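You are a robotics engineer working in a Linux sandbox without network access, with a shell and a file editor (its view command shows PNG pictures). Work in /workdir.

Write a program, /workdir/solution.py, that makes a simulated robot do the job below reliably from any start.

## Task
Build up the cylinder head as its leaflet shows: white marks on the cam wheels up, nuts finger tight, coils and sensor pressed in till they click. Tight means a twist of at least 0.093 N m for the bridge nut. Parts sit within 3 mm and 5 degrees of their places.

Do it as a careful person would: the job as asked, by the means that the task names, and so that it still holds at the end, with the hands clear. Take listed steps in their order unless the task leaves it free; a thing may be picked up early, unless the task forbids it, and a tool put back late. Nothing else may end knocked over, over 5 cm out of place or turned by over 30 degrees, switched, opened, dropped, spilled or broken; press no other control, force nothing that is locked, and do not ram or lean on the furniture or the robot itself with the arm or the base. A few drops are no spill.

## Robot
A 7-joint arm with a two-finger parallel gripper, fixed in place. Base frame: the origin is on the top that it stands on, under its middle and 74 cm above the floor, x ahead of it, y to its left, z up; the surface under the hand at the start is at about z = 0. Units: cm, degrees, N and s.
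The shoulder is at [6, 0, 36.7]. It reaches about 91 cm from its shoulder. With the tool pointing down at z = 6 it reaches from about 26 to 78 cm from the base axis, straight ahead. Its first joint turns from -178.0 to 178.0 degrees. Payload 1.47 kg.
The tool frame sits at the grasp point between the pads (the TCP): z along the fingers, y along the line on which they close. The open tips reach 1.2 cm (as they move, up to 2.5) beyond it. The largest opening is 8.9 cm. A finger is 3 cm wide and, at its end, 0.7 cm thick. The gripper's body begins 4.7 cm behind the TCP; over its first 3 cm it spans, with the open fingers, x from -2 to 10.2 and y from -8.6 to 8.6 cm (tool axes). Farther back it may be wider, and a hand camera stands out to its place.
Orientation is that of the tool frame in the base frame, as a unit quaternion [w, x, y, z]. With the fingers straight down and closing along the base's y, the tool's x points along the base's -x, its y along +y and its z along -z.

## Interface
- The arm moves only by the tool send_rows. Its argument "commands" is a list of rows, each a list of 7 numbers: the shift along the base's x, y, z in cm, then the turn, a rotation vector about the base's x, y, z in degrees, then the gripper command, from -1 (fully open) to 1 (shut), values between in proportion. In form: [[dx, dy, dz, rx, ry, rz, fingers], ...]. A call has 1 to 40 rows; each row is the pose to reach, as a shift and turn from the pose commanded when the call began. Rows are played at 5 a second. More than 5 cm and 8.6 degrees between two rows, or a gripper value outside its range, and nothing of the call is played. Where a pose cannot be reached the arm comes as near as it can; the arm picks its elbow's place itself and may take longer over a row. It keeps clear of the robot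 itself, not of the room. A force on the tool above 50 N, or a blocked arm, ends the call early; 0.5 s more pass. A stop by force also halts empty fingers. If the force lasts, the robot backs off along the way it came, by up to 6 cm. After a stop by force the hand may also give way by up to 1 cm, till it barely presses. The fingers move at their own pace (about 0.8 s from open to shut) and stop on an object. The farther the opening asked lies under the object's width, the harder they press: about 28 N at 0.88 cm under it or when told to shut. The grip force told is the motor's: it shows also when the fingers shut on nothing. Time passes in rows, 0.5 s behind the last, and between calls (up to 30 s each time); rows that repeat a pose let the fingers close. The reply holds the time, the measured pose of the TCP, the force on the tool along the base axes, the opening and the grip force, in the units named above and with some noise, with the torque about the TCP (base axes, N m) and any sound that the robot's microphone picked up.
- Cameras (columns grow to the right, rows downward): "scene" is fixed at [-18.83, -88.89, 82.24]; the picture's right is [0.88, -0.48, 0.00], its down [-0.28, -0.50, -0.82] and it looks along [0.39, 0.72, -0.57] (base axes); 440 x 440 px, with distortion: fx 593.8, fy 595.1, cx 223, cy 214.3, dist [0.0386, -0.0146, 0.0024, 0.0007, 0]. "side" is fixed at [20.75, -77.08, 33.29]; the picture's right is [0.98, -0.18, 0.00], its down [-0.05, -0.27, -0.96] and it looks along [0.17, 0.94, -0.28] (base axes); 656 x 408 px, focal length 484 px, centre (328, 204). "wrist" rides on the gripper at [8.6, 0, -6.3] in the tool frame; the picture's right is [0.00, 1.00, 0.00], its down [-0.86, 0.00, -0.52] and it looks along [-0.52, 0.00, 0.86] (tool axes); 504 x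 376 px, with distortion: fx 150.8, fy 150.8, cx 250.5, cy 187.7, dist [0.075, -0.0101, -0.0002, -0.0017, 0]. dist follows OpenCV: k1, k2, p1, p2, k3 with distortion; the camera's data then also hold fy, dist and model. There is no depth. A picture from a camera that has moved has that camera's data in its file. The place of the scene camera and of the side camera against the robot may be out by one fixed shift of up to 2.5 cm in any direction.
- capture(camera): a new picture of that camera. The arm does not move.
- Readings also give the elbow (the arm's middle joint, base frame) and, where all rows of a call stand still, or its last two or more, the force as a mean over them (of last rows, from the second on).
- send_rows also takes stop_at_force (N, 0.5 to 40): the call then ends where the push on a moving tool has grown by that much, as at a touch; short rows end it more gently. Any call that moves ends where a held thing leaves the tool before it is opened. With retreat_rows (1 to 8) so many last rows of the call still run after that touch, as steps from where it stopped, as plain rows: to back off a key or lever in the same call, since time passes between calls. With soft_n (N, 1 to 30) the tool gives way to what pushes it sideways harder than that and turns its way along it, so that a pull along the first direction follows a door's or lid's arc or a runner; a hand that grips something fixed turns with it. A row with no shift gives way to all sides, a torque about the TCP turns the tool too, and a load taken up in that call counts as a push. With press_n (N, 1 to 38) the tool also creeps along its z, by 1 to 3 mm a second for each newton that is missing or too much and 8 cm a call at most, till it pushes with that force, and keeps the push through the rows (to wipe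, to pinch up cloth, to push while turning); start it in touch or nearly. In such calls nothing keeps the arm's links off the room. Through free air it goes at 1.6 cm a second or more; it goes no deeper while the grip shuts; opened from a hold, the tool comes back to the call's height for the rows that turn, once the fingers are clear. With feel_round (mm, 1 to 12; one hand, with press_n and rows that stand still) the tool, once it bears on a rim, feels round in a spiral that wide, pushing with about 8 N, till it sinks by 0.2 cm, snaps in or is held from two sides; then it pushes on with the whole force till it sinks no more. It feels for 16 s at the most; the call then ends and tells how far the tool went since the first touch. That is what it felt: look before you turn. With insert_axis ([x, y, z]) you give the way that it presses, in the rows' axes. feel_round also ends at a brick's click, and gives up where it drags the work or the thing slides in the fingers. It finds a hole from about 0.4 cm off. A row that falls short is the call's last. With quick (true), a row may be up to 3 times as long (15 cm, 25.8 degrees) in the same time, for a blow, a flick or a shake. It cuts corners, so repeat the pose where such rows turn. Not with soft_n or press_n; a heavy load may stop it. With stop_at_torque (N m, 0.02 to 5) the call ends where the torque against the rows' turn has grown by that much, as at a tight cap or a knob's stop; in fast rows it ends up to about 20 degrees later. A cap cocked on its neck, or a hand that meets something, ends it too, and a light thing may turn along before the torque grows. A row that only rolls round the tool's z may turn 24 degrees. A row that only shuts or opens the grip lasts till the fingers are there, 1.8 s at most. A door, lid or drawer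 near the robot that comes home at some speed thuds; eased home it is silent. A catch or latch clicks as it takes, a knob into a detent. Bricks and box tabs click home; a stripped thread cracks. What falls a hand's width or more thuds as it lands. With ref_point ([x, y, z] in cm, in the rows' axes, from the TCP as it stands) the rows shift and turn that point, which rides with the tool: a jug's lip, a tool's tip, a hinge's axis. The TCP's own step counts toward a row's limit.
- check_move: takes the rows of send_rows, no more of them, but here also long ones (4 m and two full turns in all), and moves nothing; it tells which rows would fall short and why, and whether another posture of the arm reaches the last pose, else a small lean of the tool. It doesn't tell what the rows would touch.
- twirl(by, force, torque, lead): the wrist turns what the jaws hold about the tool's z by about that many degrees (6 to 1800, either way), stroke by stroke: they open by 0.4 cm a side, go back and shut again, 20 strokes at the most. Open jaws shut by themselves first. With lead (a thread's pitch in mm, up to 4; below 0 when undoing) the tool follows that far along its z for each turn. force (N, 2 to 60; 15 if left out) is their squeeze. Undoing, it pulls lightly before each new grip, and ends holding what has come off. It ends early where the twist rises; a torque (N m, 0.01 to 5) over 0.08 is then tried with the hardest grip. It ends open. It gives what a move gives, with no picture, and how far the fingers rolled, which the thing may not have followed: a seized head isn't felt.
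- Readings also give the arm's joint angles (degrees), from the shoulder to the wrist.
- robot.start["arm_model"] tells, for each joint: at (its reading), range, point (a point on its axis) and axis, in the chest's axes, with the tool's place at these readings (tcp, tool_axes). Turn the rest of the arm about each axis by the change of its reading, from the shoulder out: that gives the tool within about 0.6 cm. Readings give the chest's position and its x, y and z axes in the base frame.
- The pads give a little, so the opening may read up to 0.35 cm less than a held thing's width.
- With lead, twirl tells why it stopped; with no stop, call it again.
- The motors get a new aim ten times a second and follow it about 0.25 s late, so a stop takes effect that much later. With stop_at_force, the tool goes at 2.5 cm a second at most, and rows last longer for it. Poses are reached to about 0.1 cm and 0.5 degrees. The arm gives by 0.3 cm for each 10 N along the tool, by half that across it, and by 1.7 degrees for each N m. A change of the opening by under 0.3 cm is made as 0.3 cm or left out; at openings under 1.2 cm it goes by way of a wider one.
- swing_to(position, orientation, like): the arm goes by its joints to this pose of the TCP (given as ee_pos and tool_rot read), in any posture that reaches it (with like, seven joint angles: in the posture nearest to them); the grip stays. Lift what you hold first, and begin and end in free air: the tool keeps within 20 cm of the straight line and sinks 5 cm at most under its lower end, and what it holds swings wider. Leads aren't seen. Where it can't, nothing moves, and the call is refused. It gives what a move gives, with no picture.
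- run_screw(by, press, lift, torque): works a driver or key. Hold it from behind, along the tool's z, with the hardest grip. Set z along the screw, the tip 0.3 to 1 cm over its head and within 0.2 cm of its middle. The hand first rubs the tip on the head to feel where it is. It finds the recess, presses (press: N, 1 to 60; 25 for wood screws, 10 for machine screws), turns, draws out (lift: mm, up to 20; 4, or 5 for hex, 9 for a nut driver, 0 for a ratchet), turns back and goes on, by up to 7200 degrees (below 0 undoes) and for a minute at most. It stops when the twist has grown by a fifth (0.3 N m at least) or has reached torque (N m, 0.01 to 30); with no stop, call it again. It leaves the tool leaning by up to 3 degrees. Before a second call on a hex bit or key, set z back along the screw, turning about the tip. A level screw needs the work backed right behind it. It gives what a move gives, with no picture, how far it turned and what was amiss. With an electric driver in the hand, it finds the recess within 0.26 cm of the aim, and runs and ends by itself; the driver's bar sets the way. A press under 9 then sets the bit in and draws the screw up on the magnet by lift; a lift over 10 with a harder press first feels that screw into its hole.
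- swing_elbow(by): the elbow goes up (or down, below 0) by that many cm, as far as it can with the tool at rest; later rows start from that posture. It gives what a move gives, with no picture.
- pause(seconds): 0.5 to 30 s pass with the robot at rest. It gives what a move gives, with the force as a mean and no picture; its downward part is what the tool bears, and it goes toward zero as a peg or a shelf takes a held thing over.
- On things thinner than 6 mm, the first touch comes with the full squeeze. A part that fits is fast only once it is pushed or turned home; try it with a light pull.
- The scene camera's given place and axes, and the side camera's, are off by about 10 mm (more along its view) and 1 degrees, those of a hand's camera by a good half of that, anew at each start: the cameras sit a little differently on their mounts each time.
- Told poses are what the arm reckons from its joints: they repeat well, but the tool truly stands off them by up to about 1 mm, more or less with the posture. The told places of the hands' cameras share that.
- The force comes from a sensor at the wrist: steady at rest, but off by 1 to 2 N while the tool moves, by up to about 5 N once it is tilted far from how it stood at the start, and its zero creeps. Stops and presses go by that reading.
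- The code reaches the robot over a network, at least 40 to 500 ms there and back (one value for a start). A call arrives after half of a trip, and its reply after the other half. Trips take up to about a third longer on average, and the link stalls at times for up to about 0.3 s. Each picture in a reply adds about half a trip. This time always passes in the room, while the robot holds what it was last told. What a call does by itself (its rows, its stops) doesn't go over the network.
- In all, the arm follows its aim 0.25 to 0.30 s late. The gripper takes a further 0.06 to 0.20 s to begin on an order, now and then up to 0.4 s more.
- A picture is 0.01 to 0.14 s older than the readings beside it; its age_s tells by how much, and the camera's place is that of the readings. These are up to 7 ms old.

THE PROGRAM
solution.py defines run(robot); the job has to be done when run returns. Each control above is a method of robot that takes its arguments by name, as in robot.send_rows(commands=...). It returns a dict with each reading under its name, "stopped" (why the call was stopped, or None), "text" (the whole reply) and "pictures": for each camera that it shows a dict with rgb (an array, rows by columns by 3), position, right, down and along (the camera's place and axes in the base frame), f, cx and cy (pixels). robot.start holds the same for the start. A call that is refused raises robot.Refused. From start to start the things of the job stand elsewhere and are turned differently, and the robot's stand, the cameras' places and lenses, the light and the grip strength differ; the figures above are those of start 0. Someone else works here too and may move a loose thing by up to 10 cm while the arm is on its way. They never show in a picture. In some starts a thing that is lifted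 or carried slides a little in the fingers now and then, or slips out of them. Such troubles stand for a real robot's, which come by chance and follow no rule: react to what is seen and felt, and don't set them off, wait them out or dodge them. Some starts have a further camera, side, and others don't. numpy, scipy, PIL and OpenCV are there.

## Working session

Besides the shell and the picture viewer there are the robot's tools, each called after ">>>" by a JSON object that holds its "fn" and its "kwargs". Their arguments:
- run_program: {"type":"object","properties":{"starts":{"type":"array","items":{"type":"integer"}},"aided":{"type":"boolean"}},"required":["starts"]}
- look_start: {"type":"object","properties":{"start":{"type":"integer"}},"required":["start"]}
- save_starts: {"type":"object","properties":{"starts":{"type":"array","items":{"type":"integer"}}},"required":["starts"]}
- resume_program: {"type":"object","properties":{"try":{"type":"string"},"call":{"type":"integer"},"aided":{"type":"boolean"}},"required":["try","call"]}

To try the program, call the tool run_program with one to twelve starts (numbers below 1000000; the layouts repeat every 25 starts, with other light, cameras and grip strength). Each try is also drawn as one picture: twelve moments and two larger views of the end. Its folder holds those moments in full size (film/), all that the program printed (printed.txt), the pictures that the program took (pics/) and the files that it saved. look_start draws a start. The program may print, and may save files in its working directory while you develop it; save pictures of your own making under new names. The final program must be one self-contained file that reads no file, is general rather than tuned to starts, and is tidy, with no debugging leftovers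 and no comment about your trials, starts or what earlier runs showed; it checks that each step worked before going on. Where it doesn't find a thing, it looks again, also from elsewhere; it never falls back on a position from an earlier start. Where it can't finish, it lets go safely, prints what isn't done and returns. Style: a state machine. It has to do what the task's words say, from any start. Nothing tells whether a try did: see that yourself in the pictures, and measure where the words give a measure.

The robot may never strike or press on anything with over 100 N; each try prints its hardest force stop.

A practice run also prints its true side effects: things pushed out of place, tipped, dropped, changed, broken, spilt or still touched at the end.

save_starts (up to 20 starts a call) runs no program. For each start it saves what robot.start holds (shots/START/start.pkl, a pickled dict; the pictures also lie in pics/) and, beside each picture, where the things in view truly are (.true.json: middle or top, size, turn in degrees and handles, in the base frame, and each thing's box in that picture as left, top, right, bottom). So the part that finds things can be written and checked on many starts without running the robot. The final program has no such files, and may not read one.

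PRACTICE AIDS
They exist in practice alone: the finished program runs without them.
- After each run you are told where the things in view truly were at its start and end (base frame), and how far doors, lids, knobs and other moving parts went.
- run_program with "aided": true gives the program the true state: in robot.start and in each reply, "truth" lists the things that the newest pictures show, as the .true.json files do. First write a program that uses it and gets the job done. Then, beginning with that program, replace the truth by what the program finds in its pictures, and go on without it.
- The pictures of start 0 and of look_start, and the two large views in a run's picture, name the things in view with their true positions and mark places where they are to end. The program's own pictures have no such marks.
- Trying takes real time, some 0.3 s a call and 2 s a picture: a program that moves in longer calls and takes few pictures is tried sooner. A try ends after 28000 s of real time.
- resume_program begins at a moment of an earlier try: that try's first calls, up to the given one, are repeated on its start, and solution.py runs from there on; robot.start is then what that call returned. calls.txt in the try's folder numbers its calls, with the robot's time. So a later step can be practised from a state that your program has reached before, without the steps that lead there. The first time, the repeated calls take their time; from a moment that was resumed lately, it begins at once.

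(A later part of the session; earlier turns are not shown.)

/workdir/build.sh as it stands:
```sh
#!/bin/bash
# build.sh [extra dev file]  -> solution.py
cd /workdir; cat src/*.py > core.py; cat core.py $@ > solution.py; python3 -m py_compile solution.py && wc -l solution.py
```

>>> {"fn": "run_program", "kwargs": {"starts": [331,334,335,336,337,338,339,340,341,342,343,344]}}

```text
start 331: the program ran to its end; ended at 1728 s after 1206 calls; force stops 0; side effects: none; picture: runs/051_start331/film.png
truly, at the start (base frame, cm): cylinder head middle [28.0, 8.3, 6.3], turned -90.0 degrees; bucket tappet middle [37.6, -8.0, 1.3], turned 97.0 degrees; bucket tappet middle [34.1, -27.3, 1.3], turned 127.0 degrees; bucket tappet middle [34.7, -18.7, 1.3], turned 111.0 degrees; bucket tappet middle [14.7, -27.4, 1.3], turned -53.0 degrees; bucket tappet middle [43.5, 18.3, 1.3], turned -17.0 degrees; bucket tappet middle [42.7, 10.9, 1.3], turned 42.0 degrees; bucket tappet middle [30.4, -38.9, 1.3], turned -10.0 degrees; bucket tappet middle [18.6, -8.9, 1.3], turned -151.0 degrees; inlet camshaft middle [10.2, 30.0, 2.3], turned 4.0 degrees; exhaust camshaft middle [53.6, 48.0, 2.2], turned 96.0 degrees; bearing bridge middle [18.5, 46.5, 1.1], turned 150.0 degrees; bearing bridge middle [32.7, 25.6, 1.1], turned 95.0 degrees; bridge nut middle [49.6, -15.2, 0.7], turned 155.0 degrees; bridge nut middle [31.1, -7.1, 0.7], turned 10.0 degrees; bridge nut middle [15.1, -37.7, 0.7], turned -171.0 degrees
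truly, at the end (base frame, cm): cylinder head middle [28.0, 8.3, 6.3], turned -90.0 degrees; bucket tappet middle [32.2, 7.7, 6.7], turned -74.0 degrees; bucket tappet middle [32.2, 16.1, 6.7], turned -157.0 degrees; bucket tappet middle [23.8, 7.7, 6.7], turned -176.0 degrees; bucket tappet middle [2.0, -38.3, 1.4], turned -6.0 degrees; bucket tappet middle [23.8, 16.1, 6.7], turned 113.0 degrees; bucket tappet middle [32.2, 12.3, 6.7], turned -100.0 degrees; bucket tappet middle [23.8, 12.3, 6.7], turned 107.0 degrees; bucket tappet middle [23.8, 3.9, 6.7], turned -15.0 degrees; inlet camshaft middle [10.2, 30.0, 2.3], turned 4.0 degrees; exhaust camshaft middle [53.6, 48.0, 2.2], turned 96.0 degrees; bearing bridge middle [18.5, 46.5, 1.1], turned 150.0 degrees; bridge nut middle [49.6, -15.2, 0.7], turned 155.0 degrees; bridge nut middle [31.1, -7.1, 0.7], turned 10.0 degrees; bridge nut middle [15.1, -37.7, 0.7], turned -171.0 degrees; bridge nut middle [43.8, -42.5, 0.7], turned -62.0 degrees
pick: the arm was stopped: stopped in row 4: the held thing left the tool; the commanded pose is now the measured one
carry: the arm was stopped: the held thing left the tool; the commanded pose is now the measured one
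examine: no tappet is where one seemed to be
examine: no tappet is where one seemed to be
examine: no tappet is where one seemed to be
examine: no tappet is where one seemed to be
choose: the tappet cannot be taken to its seat
examine: no tappet is where one seemed to be
examine: no tappet is where one seemed to be
examine: no tappet is where one seemed to be
examine: no tappet is where one seemed to be
examine: no tappet is where one seemed to be
examine: no tappet is where one seemed to be
examine: no tappet is where one seemed to be
examine: no tappet is where one seemed to be
choose: the tappet cannot be taken to its seat
Not done: not fitted: tappet, inlet camshaft, exhaust camshaft, bridge, bridge, nut, nut, nut, nut, coil, coil, sensor

start 334: the program ran to its end; ended at 3667 s after 2444 calls; force stops 0; side effects: none; picture: runs/051_start334/film.png
truly, at the start (base frame, cm): cylinder head middle [28.0, 23.3, 6.3], turned -90.0 degrees; bucket tappet middle [42.8, 14.7, 1.3], turned 60.0 degrees; bucket tappet middle [34.5, 3.9, 1.3], turned -15.0 degrees; bucket tappet middle [14.6, 9.2, 1.3], turned 163.0 degrees; bucket tappet middle [31.0, -28.3, 1.3], turned 113.0 degrees; bucket tappet middle [58.6, -1.0, 1.3], turned 81.0 degrees; bucket tappet middle [35.6, -22.1, 1.3], turned 58.0 degrees; bucket tappet middle [33.7, -4.4, 1.3], turned 73.0 degrees; bucket tappet middle [36.6, -29.9, 1.3], turned 131.0 degrees; inlet camshaft middle [19.4, 41.7, 2.3], turned -178.0 degrees; exhaust camshaft middle [49.4, 58.6, 2.8], turned -160.0 degrees; bearing bridge middle [2.5, 59.2, 1.1], turned -52.0 degrees; bearing bridge middle [22.4, 58.7, 1.1], turned -15.0 degrees; bridge nut middle [25.3, -23.6, 0.7], turned 175.0 degrees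; bridge nut middle [7.9, -20.6, 0.7], turned 128.0 degrees; bridge nut middle [47.7, -24.6, 0.7], turned 151.0 degrees
truly, at the end (base frame, cm): cylinder head middle [28.0, 23.3, 6.3], turned -90.0 degrees; bucket tappet middle [32.2, 31.1, 6.7], turned 11.0 degrees; bucket tappet middle [32.2, 22.7, 6.7], turned -72.0 degrees; bucket tappet middle [23.8, 27.3, 6.7], turned -39.0 degrees; bucket tappet middle [23.8, 22.7, 6.7], turned -110.0 degrees; bucket tappet middle [32.2, 27.3, 6.7], turned -131.0 degrees; bucket tappet middle [23.8, 18.9, 6.7], turned -171.0 degrees; bucket tappet middle [23.8, 31.1, 6.7], turned 26.0 degrees; inlet camshaft middle [23.8, 27.0, 9.6], turned -90.0 degrees; exhaust camshaft middle [32.2, 27.1, 9.6], turned -90.0 degrees; bearing bridge middle [27.9, 34.5, 10.7], turned -90.0 degrees; bearing bridge middle [28.0, 15.5, 10.7], turned -90.0 degrees; bridge nut middle [34.6, 34.5, 12.4], turned -161.0 degrees; bridge nut middle [21.4, 15.5, 12.4], turned -140.0 degrees; bridge nut middle [34.6, 15.5, 12.4], turned -180.0 degrees; bridge nut middle [21.4, 34.5, 12.4], turned -101.0 degrees
pick: the sensor has something in the fingers' way
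pick: the sensor has something in the fingers' way
pick: the sensor has something in the fingers' way
push: the sensor was pushed out, to be gripped
The cylinder head is built up.

start 335: the program ran to its end; ended at 3187 s after 2018 calls; force stops 0; side effects: none; picture: runs/051_start335/film.png
truly, at the start (base frame, cm): cylinder head middle [46.9, 14.3, 6.3], turned -135.0 degrees; bucket tappet middle [32.1, 24.9, 1.3], turned -76.0 degrees; bucket tappet middle [34.1, -5.5, 1.3], turned 42.0 degrees; bucket tappet middle [42.7, -4.6, 1.3], turned 69.0 degrees; bucket tappet middle [17.0, -21.6, 1.3], turned 123.0 degrees; bucket tappet middle [27.6, -13.8, 1.3], turned -78.0 degrees; bucket tappet middle [10.3, -20.3, 1.3], turned 44.0 degrees; bucket tappet middle [31.5, -10.1, 1.3], turned -160.0 degrees; bucket tappet middle [30.2, 18.5, 1.3], turned 121.0 degrees; inlet camshaft middle [70.1, 41.1, 2.3], turned 45.0 degrees; exhaust camshaft middle [81.9, 28.4, 4.0], turned -135.0 degrees; bearing bridge middle [54.0, 55.1, 1.1], turned -32.0 degrees; bearing bridge middle [33.0, 39.0, 1.1], turned 123.0 degrees; bridge nut middle [35.1, -28.2, 0.7], turned 20.0 degrees; bridge nut middle [38.4, -23.9, 0.7], turned 4.0 degrees; bridge nut middle [37.3, -3.0, 0.7], turned 128.0 degrees
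truly, at the end (base frame, cm): cylinder head middle [46.8, 14.4, 6.3], turned -135.0 degrees; bucket tappet middle [55.3, 16.9, 6.7], turned 154.0 degrees; bucket tappet middle [52.6, 14.2, 6.7], turned 161.0 degrees; bucket tappet middle [49.3, 22.8, 6.7], turned 54.0 degrees; bucket tappet middle [40.7, 14.2, 6.7], turned -124.0 degrees; bucket tappet middle [49.3, 11.0, 6.7], turned -94.0 degrees; bucket tappet middle [46.6, 8.3, 6.7], turned 178.0 degrees; bucket tappet middle [43.4, 16.9, 6.7], turned -153.0 degrees; inlet camshaft middle [46.4, 19.9, 9.6], turned -135.0 degrees; exhaust camshaft middle [52.3, 14.0, 9.6], turned -135.0 degrees; bearing bridge middle [41.2, 8.8, 10.7], turned 45.0 degrees; bearing bridge middle [54.7, 22.3, 10.7], turned 46.0 degrees; bridge nut middle [50.0, 27.0, 12.4], turned -105.0 degrees; bridge nut middle [46.0, 4.2, 12.4], turned -98.0 degrees; bridge nut middle [36.6, 13.5, 12.4], turned 22.0 degrees; bridge nut middle [59.4, 17.6, 12.4], turned -41.0 degrees
insert: the tappet slid in the fingers
insert: the tappet slid in the fingers
pick: the arm was stopped: stopped in row 4: the held thing left the tool; the commanded pose is now the measured one
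The cylinder head is built up.

start 336: the program ran to its end; ended at 3635 s after 2231 calls; force stops 0; side effects: none; picture: runs/051_start336/film.png
truly, at the start (base frame, cm): cylinder head middle [24.6, 6.0, 6.3], turned -88.0 degrees; bucket tappet middle [31.6, -40.7, 1.3], turned 94.0 degrees; bucket tappet middle [13.0, -25.9, 1.3], turned -132.0 degrees; bucket tappet middle [32.7, -11.0, 1.3], turned 97.0 degrees; bucket tappet middle [57.9, -26.9, 1.3], turned 175.0 degrees; bucket tappet middle [32.1, -19.2, 1.3], turned -133.0 degrees; bucket tappet middle [11.6, -31.3, 1.3], turned -45.0 degrees; bucket tappet middle [43.0, -40.1, 1.3], turned -109.0 degrees; bucket tappet middle [50.1, -14.6, 1.3], turned -26.0 degrees; inlet camshaft middle [29.2, 44.3, 4.0], turned -104.0 degrees; exhaust camshaft middle [38.2, 42.1, 4.0], turned -104.0 degrees; bearing bridge middle [9.4, 36.8, 1.1], turned -30.0 degrees; bridge nut middle [58.7, -31.9, 0.7], turned 72.0 degrees; bridge nut middle [44.3, -3.9, 0.7], turned -174.0 degrees; bridge nut middle [49.5, -28.1, 0.7], turned 140.0 degrees; bridge nut middle [13.8, -41.4, 0.7], turned -80.0 degrees
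truly, at the end (base frame, cm): cylinder head middle [24.6, 6.0, 6.3], turned -88.0 degrees; bucket tappet middle [28.5, 13.9, 6.7], turned 34.0 degrees; bucket tappet middle [20.5, 1.5, 6.7], turned -41.0 degrees; bucket tappet middle [28.8, 5.5, 6.7], turned 60.0 degrees; bucket tappet middle [28.9, 1.7, 6.7], turned -161.0 degrees; bucket tappet middle [28.7, 10.2, 6.7], turned -173.0 degrees; bucket tappet middle [20.3, 9.9, 6.7], turned 75.0 degrees; bucket tappet middle [20.4, 5.3, 6.7], turned 0.0 degrees; bucket tappet middle [20.2, 13.6, 6.7], turned 172.0 degrees; inlet camshaft middle [20.3, 9.6, 9.6], turned -88.0 degrees; exhaust camshaft middle [28.7, 9.8, 9.6], turned -88.0 degrees; bearing bridge middle [24.9, -1.9, 10.7], turned -88.0 degrees; bearing bridge middle [24.3, 17.2, 10.7], turned -89.0 degrees; bridge nut middle [18.2, -2.0, 12.4], turned 106.0 degrees; bridge nut middle [31.4, -1.6, 12.4], turned -38.0 degrees; bridge nut middle [30.8, 17.4, 12.4], turned 102.0 degrees
pick: the hand was stopped on its way: stopped in row 4: the force on the tool changed by as much as was asked; the commanded pose now lies on the row's line, as far along as the tool got
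push: the sensor was pushed out, to be gripped
pick: the sensor is not where it was
The cylinder head is built up.

start 337: the program ran to its end; ended at 1366 s after 899 calls; force stops 0; side effects: none; picture: runs/051_start337/film.png
truly, at the start (base frame, cm): cylinder head middle [28.0, 28.3, 6.3], turned -90.0 degrees; bucket tappet middle [14.7, -5.5, 1.3], turned 37.0 degrees; bucket tappet middle [21.5, 0.0, 2.3], turned 90.0 degrees; bucket tappet middle [28.2, 12.1, 1.3], turned -151.0 degrees; bucket tappet middle [43.2, -19.7, 1.3], turned 139.0 degrees; bucket tappet middle [34.6, -2.1, 1.3], turned 99.0 degrees; bucket tappet middle [37.9, 11.9, 1.3], turned -16.0 degrees; bucket tappet middle [33.1, -11.8, 1.3], turned -88.0 degrees; bucket tappet middle [32.2, -19.9, 1.3], turned 17.0 degrees; inlet camshaft middle [34.5, 69.1, 4.0], turned -106.0 degrees; exhaust camshaft middle [43.3, 66.5, 4.0], turned -106.0 degrees; bearing bridge middle [24.3, 74.5, 1.1], turned -175.0 degrees; bearing bridge middle [12.4, 52.1, 1.1], turned -18.0 degrees; bridge nut middle [56.5, 0.9, 0.7], turned -111.0 degrees; bridge nut middle [52.3, -5.7, 0.7], turned -59.0 degrees; bridge nut middle [48.3, -19.8, 0.7], turned -152.0 degrees
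truly, at the end (base frame, cm): cylinder head middle [28.0, 28.3, 6.3], turned -90.0 degrees; bucket tappet middle [23.8, 23.9, 6.7], turned 86.0 degrees; bucket tappet middle [30.9, 17.1, 1.4], turned -73.0 degrees; bucket tappet middle [32.2, 27.7, 6.7], turned 72.0 degrees; bucket tappet middle [23.8, 36.1, 6.7], turned -82.0 degrees; bucket tappet middle [23.8, 27.7, 6.7], turned 178.0 degrees; bucket tappet middle [23.8, 32.3, 6.7], turned -18.0 degrees; bucket tappet middle [32.2, 32.3, 6.7], turned -168.0 degrees; bucket tappet middle [32.2, 36.1, 6.7], turned 78.0 degrees; inlet camshaft middle [34.5, 69.1, 4.0], turned -106.0 degrees; exhaust camshaft middle [43.3, 66.5, 4.0], turned -106.0 degrees; bearing bridge middle [24.3, 74.5, 1.1], turned -175.0 degrees; bearing bridge middle [12.4, 52.1, 1.1], turned -18.0 degrees; bridge nut middle [56.5, 0.9, 0.7], turned -111.0 degrees; bridge nut middle [52.3, -5.7, 0.7], turned -59.0 degrees; bridge nut middle [48.3, -19.8, 0.7], turned -152.0 degrees
pick: the tappet is not where it was
pick: the arm was stopped: stopped in row 4: the held thing left the tool; the commanded pose is now the measured one
carry: the arm was stopped: the held thing left the tool; the commanded pose is now the measured one
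carry: the arm was stopped: the held thing left the tool; the commanded pose is now the measured one
choose: the tappet cannot be taken to its seat
choose: the tappet cannot be taken to its seat
choose: the tappet cannot be taken to its seat
choose: the tappet cannot be taken to its seat
choose: the tappet cannot be taken to its seat
Not done: not fitted: tappet, inlet camshaft, exhaust camshaft, bridge, bridge, nut, nut, nut, nut, coil, coil, sensor

start 338: the program ran to its end; ended at 4188 s after 2709 calls; force stops 0; side effects: none; picture: runs/051_start338/film.png
truly, at the start (base frame, cm): cylinder head middle [28.0, -11.7, 6.3], turned -90.0 degrees; bucket tappet middle [35.1, -28.7, 1.3], turned -100.0 degrees; bucket tappet middle [34.8, -49.1, 1.3], turned -33.0 degrees; bucket tappet middle [35.5, -41.4, 1.3], turned -26.0 degrees; bucket tappet middle [50.4, -59.9, 1.3], turned -15.0 degrees; bucket tappet middle [8.8, -57.5, 1.3], turned -8.0 degrees; bucket tappet middle [50.2, -47.3, 1.3], turned -140.0 degrees; bucket tappet middle [29.3, -65.1, 1.3], turned 130.0 degrees; bucket tappet middle [27.6, -57.4, 1.3], turned -5.0 degrees; inlet camshaft middle [33.6, 23.0, 4.0], turned -90.0 degrees; exhaust camshaft middle [42.8, 23.0, 4.0], turned -90.0 degrees; bearing bridge middle [16.2, 12.1, 1.1], turned -154.0 degrees; bearing bridge middle [14.9, 33.4, 1.1], turned -153.0 degrees; bridge nut middle [21.9, -58.8, 0.7], turned 93.0 degrees; bridge nut middle [40.0, -29.5, 0.7], turned -34.0 degrees; bridge nut middle [44.1, -59.1, 0.7], turned -159.0 degrees
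truly, at the end (base frame, cm): cylinder head middle [28.0, -11.7, 6.3], turned -90.0 degrees; bucket tappet middle [23.8, -3.8, 6.7], turned 39.0 degrees; bucket tappet middle [32.2, -16.0, 6.7], turned -60.0 degrees; bucket tappet middle [32.2, -3.9, 6.7], turned 66.0 degrees; bucket tappet middle [23.8, -16.1, 6.7], turned 104.0 degrees; bucket tappet middle [23.8, -7.7, 6.7], turned 19.0 degrees; bucket tappet middle [23.8, -12.3, 6.7], turned 15.0 degrees; bucket tappet middle [32.2, -12.3, 6.7], turned 19.0 degrees; bucket tappet middle [32.2, -7.6, 6.7], turned 162.0 degrees; inlet camshaft middle [23.8, -7.9, 9.6], turned -90.0 degrees; exhaust camshaft middle [32.2, -8.0, 9.6], turned -90.0 degrees; bearing bridge middle [28.0, -0.4, 10.7], turned 90.0 degrees; bearing bridge middle [28.0, -19.4, 10.7], turned 90.0 degrees; bridge nut middle [34.6, -0.5, 12.4], turned -168.0 degrees; bridge nut middle [21.4, -0.5, 12.4], turned 121.0 degrees; bridge nut middle [21.4, -19.5, 12.4], turned -70.0 degrees
pick: the arm was stopped: stopped in row 4: the held thing left the tool; the commanded pose is now the measured one
pick: the arm was stopped: stopped in row 4: the held thing left the tool; the commanded pose is now the measured one
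push: the bridge was pushed out, to be gripped
pick: the arm was stopped: stopped in row 5: the held thing left the tool; the commanded pose is now the measured one
carry: the arm was stopped: the held thing left the tool; the commanded pose is now the measured one
pick: the arm was stopped: stopped in row 4: the held thing left the tool; the commanded pose is now the measured one
recover: the arm was stopped: stopped in row 1: the held thing left the tool; the commanded pose is now the measured one
The cylinder head is built up.

start 339: the program ran to its end; ended at 3628 s after 2484 calls; force stops 1, the hardest at 50 N; side effects: none; picture: runs/051_start339/film.png
truly, at the start (base frame, cm): cylinder head middle [27.6, 28.9, 6.3], turned -89.0 degrees; bucket tappet middle [11.0, 23.6, 1.3], turned -177.0 degrees; bucket tappet middle [57.4, 1.5, 1.3], turned -59.0 degrees; bucket tappet middle [21.5, -6.0, 2.3], turned 90.0 degrees; bucket tappet middle [34.0, 4.9, 1.3], turned -18.0 degrees; bucket tappet middle [34.2, -8.5, 1.3], turned -50.0 degrees; bucket tappet middle [36.6, 12.5, 1.3], turned -138.0 degrees; bucket tappet middle [30.0, -19.8, 1.3], turned -27.0 degrees; bucket tappet middle [14.0, -22.3, 1.3], turned -160.0 degrees; inlet camshaft middle [32.1, 62.9, 4.0], turned -91.0 degrees; exhaust camshaft middle [41.3, 62.8, 4.0], turned -91.0 degrees; bearing bridge middle [5.9, 52.0, 1.1], turned -77.0 degrees; bearing bridge middle [17.5, 65.3, 1.1], turned -14.0 degrees; bridge nut middle [49.6, -5.7, 0.7], turned 100.0 degrees; bridge nut middle [51.0, -14.5, 0.7], turned -7.0 degrees; bridge nut middle [35.8, -13.3, 0.7], turned -41.0 degrees
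truly, at the end (base frame, cm): cylinder head middle [27.6, 28.9, 6.3], turned -89.0 degrees; bucket tappet middle [31.7, 36.7, 6.7], turned -12.0 degrees; bucket tappet middle [23.4, 24.4, 6.7], turned -161.0 degrees; bucket tappet middle [23.4, 28.2, 6.7], turned 15.0 degrees; bucket tappet middle [31.8, 32.9, 6.7], turned -126.0 degrees; bucket tappet middle [23.3, 36.6, 6.7], turned 57.0 degrees; bucket tappet middle [23.3, 32.8, 6.7], turned -166.0 degrees; bucket tappet middle [31.8, 28.3, 6.7], turned -155.0 degrees; inlet camshaft middle [23.3, 32.5, 9.6], turned -89.0 degrees; exhaust camshaft middle [31.7, 32.6, 9.6], turned -89.0 degrees; bearing bridge middle [27.4, 40.1, 10.7], turned -89.0 degrees; bearing bridge middle [27.7, 21.0, 10.7], turned -89.0 degrees; bridge nut middle [20.8, 40.0, 12.4], turned -84.0 degrees; bridge nut middle [34.0, 40.2, 12.4], turned 22.0 degrees; bridge nut middle [21.1, 21.0, 12.4], turned 100.0 degrees; bridge nut middle [34.3, 21.2, 12.4], turned 74.0 degrees
carry: the arm was stopped: the held thing left the tool; the commanded pose is now the measured one
pick: the arm was stopped: stopped in row 4: the held thing left the tool; the commanded pose is now the measured one
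The cylinder head is built up.

start 340: the program ran to its end; ended at 3126 s after 1771 calls; force stops 0; side effects: none; picture: runs/051_start340/film.png
truly, at the start (base frame, cm): cylinder head middle [26.2, 11.9, 6.3], turned -81.0 degrees; bucket tappet middle [33.9, -17.4, 1.3], turned 20.0 degrees; bucket tappet middle [29.9, -40.1, 1.3], turned 161.0 degrees; bucket tappet middle [11.8, -27.6, 1.3], turned 46.0 degrees; bucket tappet middle [33.7, -29.4, 1.3], turned 117.0 degrees; bucket tappet middle [33.2, -23.9, 1.3], turned -53.0 degrees; bucket tappet middle [42.0, -1.2, 1.3], turned -46.0 degrees; bucket tappet middle [35.9, -44.9, 1.3], turned 120.0 degrees; bucket tappet middle [26.3, -32.5, 2.3], turned 89.0 degrees; inlet camshaft middle [36.4, 46.5, 4.0], turned -94.0 degrees; exhaust camshaft middle [45.5, 45.9, 4.0], turned -94.0 degrees; bearing bridge middle [11.7, 38.8, 1.1], turned -169.0 degrees; bearing bridge middle [26.8, 40.1, 1.1], turned 2.0 degrees; bridge nut middle [41.3, 16.6, 0.7], turned 38.0 degrees; bridge nut middle [50.9, -37.9, 0.7], turned 104.0 degrees; bridge nut middle [50.9, -17.0, 0.7], turned -139.0 degrees
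truly, at the end (base frame, cm): cylinder head middle [26.2, 11.9, 6.3], turned -80.0 degrees; bucket tappet middle [30.4, 12.0, 6.7], turned 19.0 degrees; bucket tappet middle [21.4, 15.2, 6.7], turned -77.0 degrees; bucket tappet middle [31.0, 8.3, 6.7], turned -105.0 degrees; bucket tappet middle [20.7, 18.9, 6.7], turned -17.0 degrees; bucket tappet middle [29.6, 16.6, 6.7], turned 34.0 degrees; bucket tappet middle [22.1, 10.6, 6.7], turned -58.0 degrees; bucket tappet middle [22.8, 6.8, 6.7], turned 131.0 degrees; bucket tappet middle [29.0, 20.3, 6.7], turned 13.0 degrees; inlet camshaft middle [21.4, 14.8, 9.6], turned -80.0 degrees; exhaust camshaft middle [29.7, 16.3, 9.6], turned -81.0 degrees; bearing bridge middle [24.4, 22.9, 10.7], turned 100.0 degrees; bearing bridge middle [27.4, 4.2, 10.7], turned -80.0 degrees; bridge nut middle [17.8, 21.9, 12.4], turned -2.0 degrees; bridge nut middle [21.0, 3.1, 12.4], turned 147.0 degrees; bridge nut middle [34.0, 5.3, 12.4], turned -129.0 degrees
The cylinder head is built up.

start 341: the program ran to its end; ended at 3082 s after 2063 calls; force stops 0; side effects: none; picture: runs/051_start341/film.png
truly, at the start (base frame, cm): cylinder head middle [29.2, 17.5, 6.3], turned 176.0 degrees; bucket tappet middle [32.8, -30.1, 1.3], turned -157.0 degrees; bucket tappet middle [40.7, 3.6, 1.3], turned -51.0 degrees; bucket tappet middle [7.2, -24.1, 1.3], turned -31.0 degrees; bucket tappet middle [15.5, -30.9, 2.3], turned 95.0 degrees; bucket tappet middle [31.5, -23.6, 1.3], turned 57.0 degrees; bucket tappet middle [26.2, 0.7, 1.3], turned -150.0 degrees; bucket tappet middle [33.7, 0.2, 1.3], turned -58.0 degrees; bucket tappet middle [37.3, -43.9, 1.3], turned 113.0 degrees; inlet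 camshaft middle [31.1, 51.9, 2.2], turned -85.0 degrees; exhaust camshaft middle [47.0, 42.5, 2.4], turned 2.0 degrees; bearing bridge middle [21.9, 40.0, 1.1], turned 8.0 degrees; bearing bridge middle [2.7, 32.0, 1.1], turned -137.0 degrees; bridge nut middle [24.8, -39.5, 0.7], turned 151.0 degrees; bridge nut middle [30.6, -13.5, 0.7], turned -67.0 degrees; bridge nut middle [26.0, -4.5, 0.7], turned -156.0 degrees
truly, at the end (base frame, cm): cylinder head middle [29.2, 17.5, 6.3], turned 176.0 degrees; bucket tappet middle [37.2, 21.2, 6.7], turned -65.0 degrees; bucket tappet middle [36.7, 12.8, 6.7], turned 56.0 degrees; bucket tappet middle [25.0, 22.0, 6.7], turned 29.0 degrees; bucket tappet middle [32.9, 13.1, 6.7], turned -162.0 degrees; bucket tappet middle [33.4, 21.5, 6.7], turned 134.0 degrees; bucket tappet middle [24.5, 13.6, 6.7], turned -158.0 degrees; bucket tappet middle [28.3, 13.3, 6.7], turned -16.0 degrees; bucket tappet middle [28.9, 21.7, 6.7], turned -10.0 degrees; inlet camshaft middle [33.1, 21.5, 9.6], turned 176.0 degrees; exhaust camshaft middle [32.6, 13.1, 9.6], turned 176.0 degrees; bearing bridge middle [40.3, 16.8, 10.7], turned -4.0 degrees; bearing bridge middle [21.4, 18.1, 10.7], turned 176.0 degrees; bridge nut middle [40.8, 23.4, 12.4], turned -28.0 degrees; bridge nut middle [21.0, 11.4, 12.4], turned 161.0 degrees; bridge nut middle [21.8, 24.6, 12.4], turned -24.0 degrees
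pick: the tappet is not where it was
The cylinder head is built up.

start 342: the program ran to its end; ended at 3481 s after 2269 calls; force stops 0; side effects: none; picture: runs/051_start342/film.png
truly, at the start (base frame, cm): cylinder head middle [28.0, 8.3, 6.3], turned -90.0 degrees; bucket tappet middle [42.3, -0.5, 1.3], turned 143.0 degrees; bucket tappet middle [34.5, -32.0, 1.3], turned 1.0 degrees; bucket tappet middle [36.9, -37.9, 1.3], turned 23.0 degrees; bucket tappet middle [46.8, -40.6, 1.3], turned 110.0 degrees; bucket tappet middle [43.9, -8.5, 1.3], turned -166.0 degrees; bucket tappet middle [34.6, -15.1, 1.3], turned -129.0 degrees; bucket tappet middle [34.6, -23.9, 1.3], turned 158.0 degrees; bucket tappet middle [20.5, -42.5, 1.3], turned 1.0 degrees; inlet camshaft middle [32.3, 47.1, 4.0], turned -85.0 degrees; exhaust camshaft middle [41.5, 47.9, 4.0], turned -85.0 degrees; bearing bridge middle [8.9, 38.9, 1.1], turned -93.0 degrees; bearing bridge middle [15.7, 25.2, 1.1], turned -94.0 degrees; bridge nut middle [40.2, 13.1, 0.7], turned 8.0 degrees; bridge nut middle [43.6, 18.7, 0.7], turned -86.0 degrees; bridge nut middle [52.4, -30.0, 0.7], turned 9.0 degrees
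truly, at the end (base frame, cm): cylinder head middle [28.0, 8.3, 6.3], turned -90.0 degrees; bucket tappet middle [23.8, 7.7, 6.7], turned -133.0 degrees; bucket tappet middle [23.8, 16.1, 6.7], turned -117.0 degrees; bucket tappet middle [32.2, 7.7, 6.7], turned -110.0 degrees; bucket tappet middle [32.2, 3.9, 6.7], turned 61.0 degrees; bucket tappet middle [23.8, 12.3, 6.7], turned -53.0 degrees; bucket tappet middle [23.8, 3.9, 6.7], turned 174.0 degrees; bucket tappet middle [32.2, 12.3, 6.7], turned 85.0 degrees; bucket tappet middle [32.2, 16.1, 6.7], turned 86.0 degrees; inlet camshaft middle [23.8, 11.9, 9.6], turned -90.0 degrees; exhaust camshaft middle [32.2, 11.9, 9.6], turned -90.0 degrees; bearing bridge middle [28.0, 19.5, 10.7], turned -90.0 degrees; bearing bridge middle [28.0, 0.4, 10.7], turned 90.0 degrees; bridge nut middle [34.6, 19.5, 12.4], turned -90.0 degrees; bridge nut middle [21.4, 19.5, 12.4], turned -8.0 degrees; bridge nut middle [21.4, 0.5, 12.4], turned -159.0 degrees
push: the bridge was pushed out, to be gripped
pick: the arm was stopped: stopped in row 4: the held thing left the tool; the commanded pose is now the measured one
carry: the arm was stopped: the held thing left the tool; the commanded pose is now the measured one
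pick: the coil has something in the fingers' way
The cylinder head is built up.

start 343: the program ran to its end; ended at 3563 s after 2086 calls; force stops 0; side effects: none; picture: runs/051_start343/film.png
truly, at the start (base frame, cm): cylinder head middle [29.8, 9.5, 6.3], turned -88.0 degrees; bucket tappet middle [22.8, -9.5, 1.3], turned -84.0 degrees; bucket tappet middle [31.5, -30.7, 1.3], turned 31.0 degrees; bucket tappet middle [27.7, -19.7, 1.3], turned -160.0 degrees; bucket tappet middle [28.6, -43.5, 1.3], turned -123.0 degrees; bucket tappet middle [29.5, -10.7, 1.3], turned -136.0 degrees; bucket tappet middle [50.8, -41.0, 1.3], turned -70.0 degrees; bucket tappet middle [12.4, -38.4, 1.3], turned 106.0 degrees; bucket tappet middle [51.4, -17.2, 1.3], turned 54.0 degrees; inlet camshaft middle [33.4, 40.5, 4.0], turned -90.0 degrees; exhaust camshaft middle [56.3, 47.1, 2.3], turned 95.0 degrees; bearing bridge middle [16.1, 43.8, 1.1], turned -155.0 degrees; bridge nut middle [25.7, -31.8, 0.7], turned 116.0 degrees; bridge nut middle [27.4, -37.9, 0.7], turned -102.0 degrees; bridge nut middle [23.5, -38.8, 0.7], turned 19.0 degrees; bridge nut middle [33.9, -17.4, 0.7], turned 54.0 degrees
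truly, at the end (base frame, cm): cylinder head middle [29.8, 9.6, 6.3], turned -87.0 degrees; bucket tappet middle [34.2, 5.4, 6.7], turned -21.0 degrees; bucket tappet middle [25.2, 17.2, 6.7], turned -108.0 degrees; bucket tappet middle [33.8, 13.7, 6.7], turned -132.0 degrees; bucket tappet middle [25.4, 13.4, 6.7], turned -16.0 degrees; bucket tappet middle [34.0, 9.1, 6.7], turned -37.0 degrees; bucket tappet middle [25.8, 5.0, 6.7], turned 9.0 degrees; bucket tappet middle [33.6, 17.5, 6.7], turned -64.0 degrees; bucket tappet middle [25.6, 8.8, 6.7], turned 175.0 degrees; inlet camshaft middle [25.4, 13.0, 9.6], turned -87.0 degrees; exhaust camshaft middle [33.8, 13.4, 9.6], turned -87.0 degrees; bearing bridge middle [30.2, 1.8, 10.7], turned 92.0 degrees; bearing bridge middle [29.3, 20.8, 10.7], turned 93.0 degrees; bridge nut middle [35.9, 21.1, 12.4], turned -80.0 degrees; bridge nut middle [36.7, 2.1, 12.4], turned 70.0 degrees; bridge nut middle [22.7, 20.5, 12.4], turned 38.0 degrees
pick: the tappet is not where it was
push: the bridge was pushed out, to be gripped
push: the bridge was pushed out, to be gripped
The cylinder head is built up.

start 344: the program ran to its end; ended at 4177 s after 2853 calls; force stops 0; side effects: none; picture: runs/051_start344/film.png
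truly, at the start (base frame, cm): cylinder head middle [27.2, 28.5, 6.3], turned -90.0 degrees; bucket tappet middle [35.0, 4.0, 1.3], turned 133.0 degrees; bucket tappet middle [42.5, -21.0, 1.3], turned 72.0 degrees; bucket tappet middle [7.1, -17.6, 1.3], turned 101.0 degrees; bucket tappet middle [42.0, 20.0, 1.3], turned -110.0 degrees; bucket tappet middle [35.2, -1.5, 1.3], turned -36.0 degrees; bucket tappet middle [22.9, -17.3, 1.3], turned -44.0 degrees; bucket tappet middle [54.3, 3.9, 1.3], turned -28.0 degrees; bucket tappet middle [30.0, -18.9, 1.3], turned 21.0 degrees; inlet camshaft middle [13.1, 71.2, 2.3], turned 11.0 degrees; exhaust camshaft middle [46.1, 66.3, 4.0], turned -100.0 degrees; bearing bridge middle [12.7, 48.2, 1.1], turned -87.0 degrees; bearing bridge middle [15.2, 57.2, 1.1], turned 59.0 degrees; bridge nut middle [43.3, 13.4, 0.7], turned 115.0 degrees; bridge nut middle [48.5, -3.0, 0.7], turned -81.0 degrees; bridge nut middle [34.6, -12.4, 0.7], turned -142.0 degrees
truly, at the end (base frame, cm): cylinder head middle [27.2, 28.5, 6.3], turned -90.0 degrees; bucket tappet middle [23.0, 24.1, 6.7], turned 150.0 degrees; bucket tappet middle [22.9, 36.3, 6.7], turned -107.0 degrees; bucket tappet middle [31.4, 27.9, 6.7], turned -87.0 degrees; bucket tappet middle [31.4, 36.4, 6.7], turned 30.0 degrees; bucket tappet middle [31.4, 24.1, 6.7], turned -173.0 degrees; bucket tappet middle [23.0, 27.9, 6.7], turned 153.0 degrees; bucket tappet middle [23.0, 32.5, 6.7], turned 87.0 degrees; bucket tappet middle [31.3, 32.5, 6.7], turned -157.0 degrees; inlet camshaft middle [23.0, 32.2, 9.6], turned -90.0 degrees; exhaust camshaft middle [31.4, 32.2, 9.6], turned -90.0 degrees; bearing bridge middle [27.2, 39.7, 10.7], turned 90.0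 degrees; bearing bridge middle [27.3, 20.7, 10.7], turned -90.0 degrees; bridge nut middle [20.5, 39.7, 12.4], turned 22.0 degrees; bridge nut middle [33.9, 20.7, 12.4], turned -67.0 degrees; bridge nut middle [20.7, 20.7, 12.4], turned 145.0 degrees
insert: the tappet slid in the fingers
insert: the tappet slid in the fingers
set_down: the hand was stopped on its way down: stopped in row 10: the held thing left the tool; the commanded pose is now the measured one
carry: the arm was stopped: the held thing left the tool; the commanded pose is now the measured one
pick: the arm was stopped: stopped in row 1: the held thing left the tool; the commanded pose is now the measured one
pick: the arm was stopped: stopped in row 4: the held thing left the tool; the commanded pose is now the measured one
start_nut: the nut's thread did not take
insert: the nut did not go in
insert: the nut did not go in
The cylinder head is built up.
```

```bash
cd /workdir && ls runs/051_start331 runs/051_start337 | head -40; ls runs/051_start331/pics | tail -5; ls runs/051_start337/pics | tail -5
```

```text
runs/051_start331:
calls.txt
film
film.png
pics
printed.txt
solution.py

runs/051_start337:
calls.txt
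film
film.png
pics
printed.txt
solution.py
974_wrist.png
980_wrist.json
980_wrist.png
991_wrist.json
991_wrist.png
939_wrist.png
947_wrist.json
947_wrist.png
955_wrist.json
955_wrist.png
```

View /workdir/runs/051_start337/film.png

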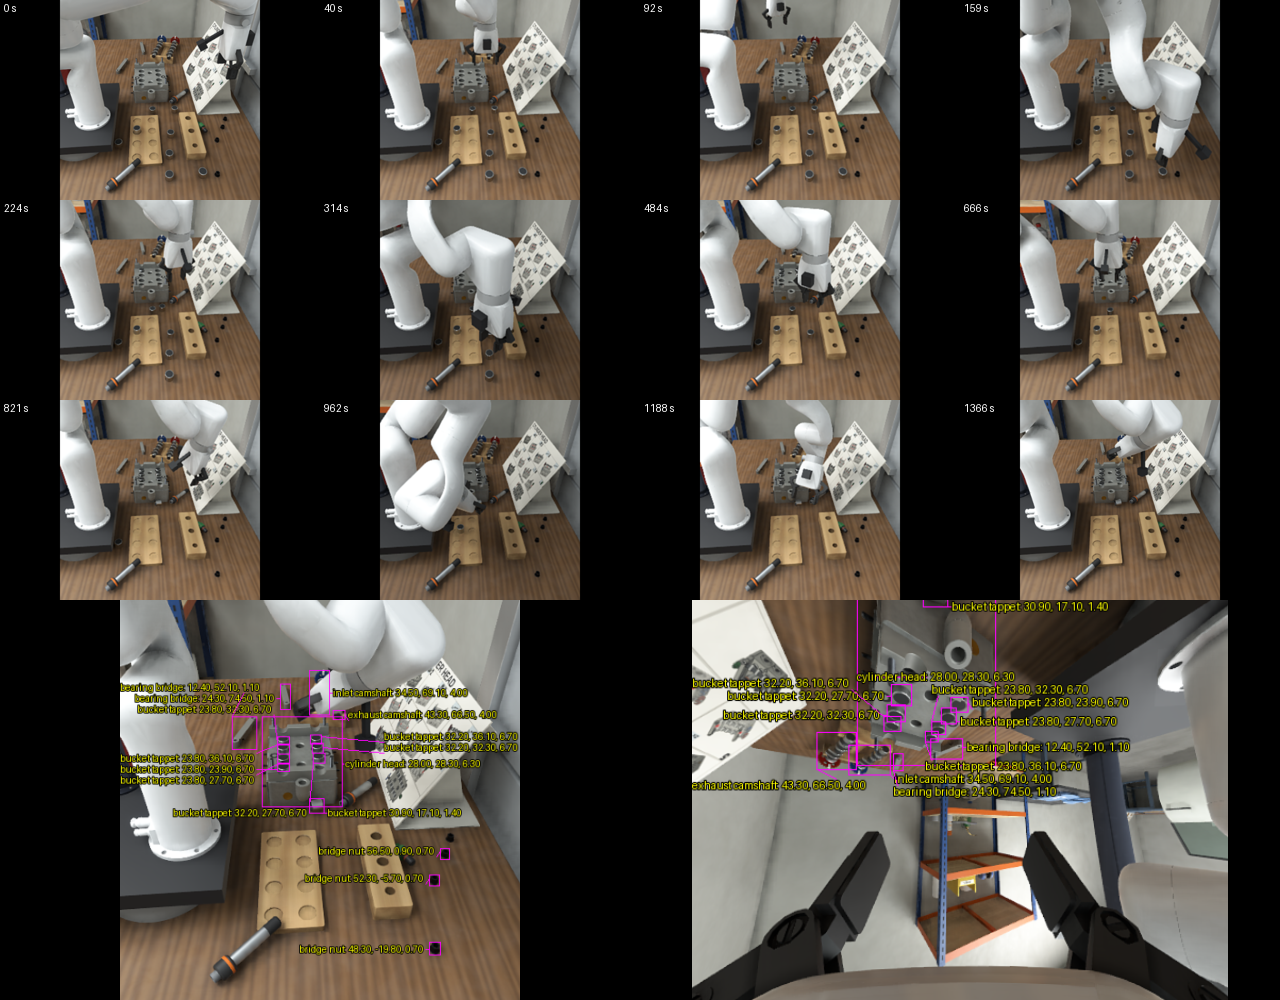

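View /workdir/runs/051_start331/film.png

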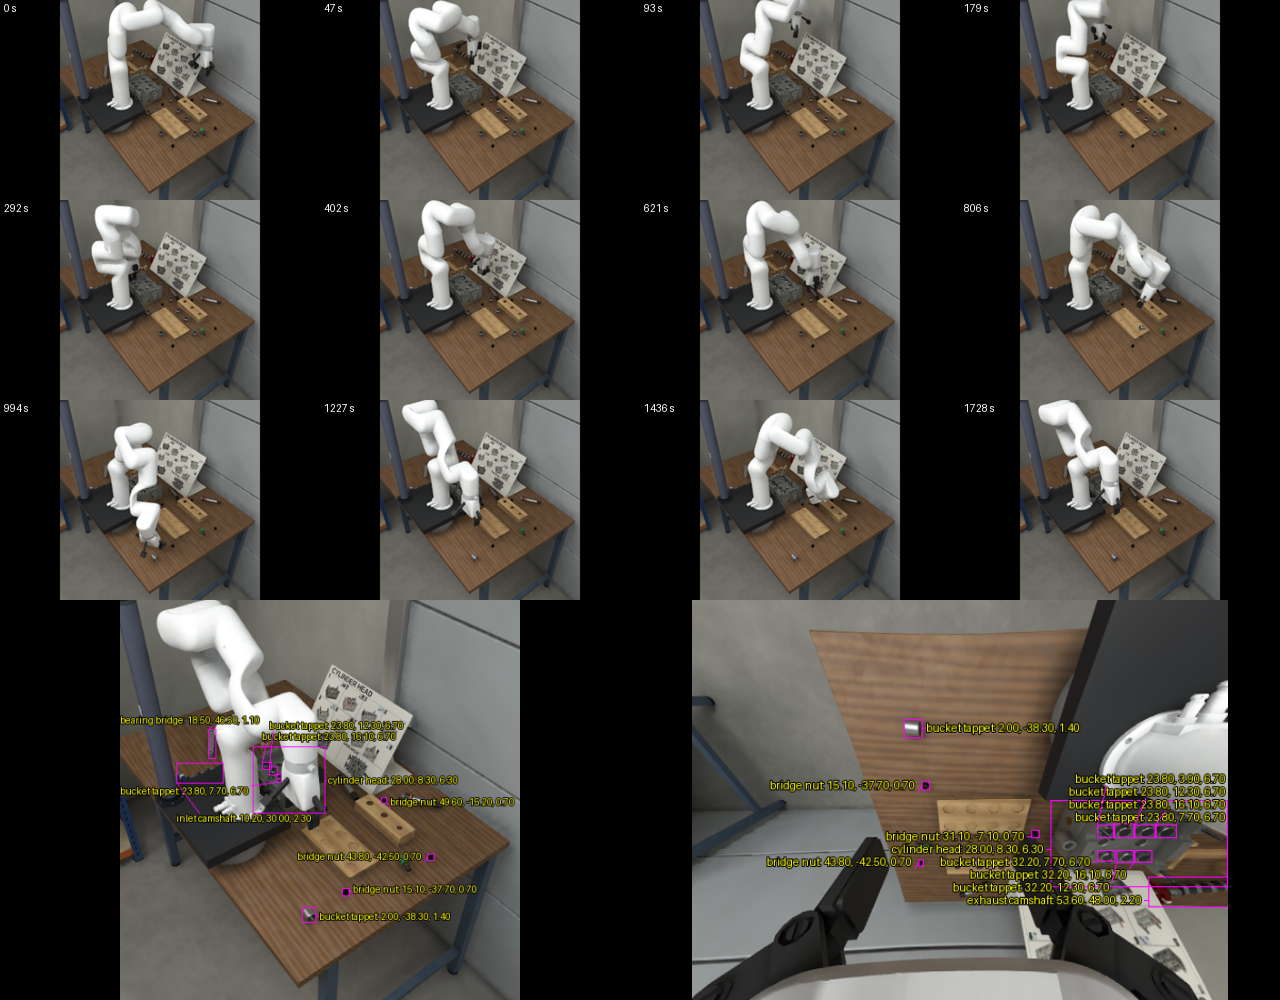

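```bash
cd /workdir && ./build.sh dev/log.py
```

```text
3065 solution.py
```

>>> {"fn": "run_program", "kwargs": {"starts": [331,337]}}

```text
start 331: the program ran to its end; ended at 4453 s after 3015 calls; force stops 0; side effects: none; picture: runs/052_start331/film.png
truly, at the start (base frame, cm): cylinder head middle [28.0, 8.3, 6.3], turned -90.0 degrees; bucket tappet middle [37.6, -8.0, 1.3], turned 97.0 degrees; bucket tappet middle [34.1, -27.3, 1.3], turned 127.0 degrees; bucket tappet middle [34.7, -18.7, 1.3], turned 111.0 degrees; bucket tappet middle [14.7, -27.4, 1.3], turned -53.0 degrees; bucket tappet middle [43.5, 18.3, 1.3], turned -17.0 degrees; bucket tappet middle [42.7, 10.9, 1.3], turned 42.0 degrees; bucket tappet middle [30.4, -38.9, 1.3], turned -10.0 degrees; bucket tappet middle [18.6, -8.9, 1.3], turned -151.0 degrees; inlet camshaft middle [10.2, 30.0, 2.3], turned 4.0 degrees; exhaust camshaft middle [53.6, 48.0, 2.2], turned 96.0 degrees; bearing bridge middle [18.5, 46.5, 1.1], turned 150.0 degrees; bearing bridge middle [32.7, 25.6, 1.1], turned 95.0 degrees; bridge nut middle [49.6, -15.2, 0.7], turned 155.0 degrees; bridge nut middle [31.1, -7.1, 0.7], turned 10.0 degrees; bridge nut middle [15.1, -37.7, 0.7], turned -171.0 degrees
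truly, at the end (base frame, cm): cylinder head middle [28.0, 8.3, 6.3], turned -90.0 degrees; bucket tappet middle [32.2, 7.7, 6.7], turned -56.0 degrees; bucket tappet middle [32.2, 16.1, 6.7], turned -151.0 degrees; bucket tappet middle [23.8, 7.7, 6.7], turned 175.0 degrees; bucket tappet middle [23.8, 3.9, 6.7], turned 102.0 degrees; bucket tappet middle [23.8, 16.1, 6.7], turned -66.0 degrees; bucket tappet middle [32.2, 12.3, 6.7], turned -99.0 degrees; bucket tappet middle [23.8, 12.3, 6.7], turned 101.0 degrees; bucket tappet middle [32.1, 3.9, 6.7], turned -13.0 degrees; inlet camshaft middle [23.8, 11.9, 9.6], turned -90.0 degrees; exhaust camshaft middle [32.2, 11.9, 9.6], turned -90.0 degrees; bearing bridge middle [28.0, 19.5, 10.7], turned 90.0 degrees; bearing bridge middle [27.9, 0.5, 10.7], turned 90.0 degrees; bridge nut middle [34.6, 0.5, 12.4], turned 159.0 degrees; bridge nut middle [21.4, 0.5, 12.4], turned -63.0 degrees; bridge nut middle [21.4, 19.5, 12.4], turned 121.0 degrees
pick: the tappet is not where it was
carry: the arm was stopped: the held thing left the tool; the commanded pose is now the measured one
pick: the bridge has something in the fingers' way
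pick: the bridge has something in the fingers' way
pick: the bridge has something in the fingers' way
pick: the bridge has something in the fingers' way
pick: the bridge has something in the fingers' way
pick: the bridge has something in the fingers' way
pick: the bridge has something in the fingers' way
push: the bridge was pushed out, to be gripped
pick: the arm was stopped: stopped in row 4: the held thing left the tool; the commanded pose is now the measured one
pick: the arm was stopped: stopped in row 4: the held thing left the tool; the commanded pose is now the measured one
The cylinder head is built up.

start 337: the program ran to its end; ended at 825 s after 578 calls; force stops 0; side effects: none; picture: runs/052_start337/film.png
truly, at the start (base frame, cm): cylinder head middle [28.0, 28.3, 6.3], turned -90.0 degrees; bucket tappet middle [14.7, -5.5, 1.3], turned 37.0 degrees; bucket tappet middle [21.5, 0.0, 2.3], turned 90.0 degrees; bucket tappet middle [28.2, 12.1, 1.3], turned -151.0 degrees; bucket tappet middle [43.2, -19.7, 1.3], turned 139.0 degrees; bucket tappet middle [34.6, -2.1, 1.3], turned 99.0 degrees; bucket tappet middle [37.9, 11.9, 1.3], turned -16.0 degrees; bucket tappet middle [33.1, -11.8, 1.3], turned -88.0 degrees; bucket tappet middle [32.2, -19.9, 1.3], turned 17.0 degrees; inlet camshaft middle [34.5, 69.1, 4.0], turned -106.0 degrees; exhaust camshaft middle [43.3, 66.5, 4.0], turned -106.0 degrees; bearing bridge middle [24.3, 74.5, 1.1], turned -175.0 degrees; bearing bridge middle [12.4, 52.1, 1.1], turned -18.0 degrees; bridge nut middle [56.5, 0.9, 0.7], turned -111.0 degrees; bridge nut middle [52.3, -5.7, 0.7], turned -59.0 degrees; bridge nut middle [48.3, -19.8, 0.7], turned -152.0 degrees
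truly, at the end (base frame, cm): cylinder head middle [28.0, 28.3, 6.3], turned -90.0 degrees; bucket tappet middle [10.2, -10.8, 1.4], turned 9.0 degrees; bucket tappet middle [32.2, 27.7, 6.7], turned -13.0 degrees; bucket tappet middle [23.8, 36.1, 6.7], turned -118.0 degrees; bucket tappet middle [23.8, 27.7, 6.7], turned -164.0 degrees; bucket tappet middle [32.2, 36.1, 6.7], turned 47.0 degrees; bucket tappet middle [32.2, 32.3, 6.7], turned 11.0 degrees; bucket tappet middle [23.8, 32.3, 6.7], turned -96.0 degrees; inlet camshaft middle [34.5, 69.1, 4.0], turned -106.0 degrees; exhaust camshaft middle [43.3, 66.5, 4.0], turned -106.0 degrees; bearing bridge middle [24.3, 74.5, 1.1], turned -175.0 degrees; bearing bridge middle [12.4, 52.1, 1.1], turned -18.0 degrees; bridge nut middle [56.5, 0.9, 0.7], turned -111.0 degrees; bridge nut middle [52.3, -5.7, 0.7], turned -59.0 degrees; bridge nut middle [48.3, -19.8, 0.7], turned -152.0 degrees; bridge nut middle [59.0, 5.4, 0.7], turned -136.0 degrees
pick: the arm was stopped: stopped in row 5: the held thing left the tool; the commanded pose is now the measured one
choose: the tappet cannot be taken to its seat
choose: the tappet cannot be taken to its seat
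choose: the tappet cannot be taken to its seat
choose: the tappet cannot be taken to its seat
Not done: not fitted: tappet, inlet camshaft, exhaust camshaft, bridge, bridge, nut, nut, nut, nut, coil, coil, sensor
```

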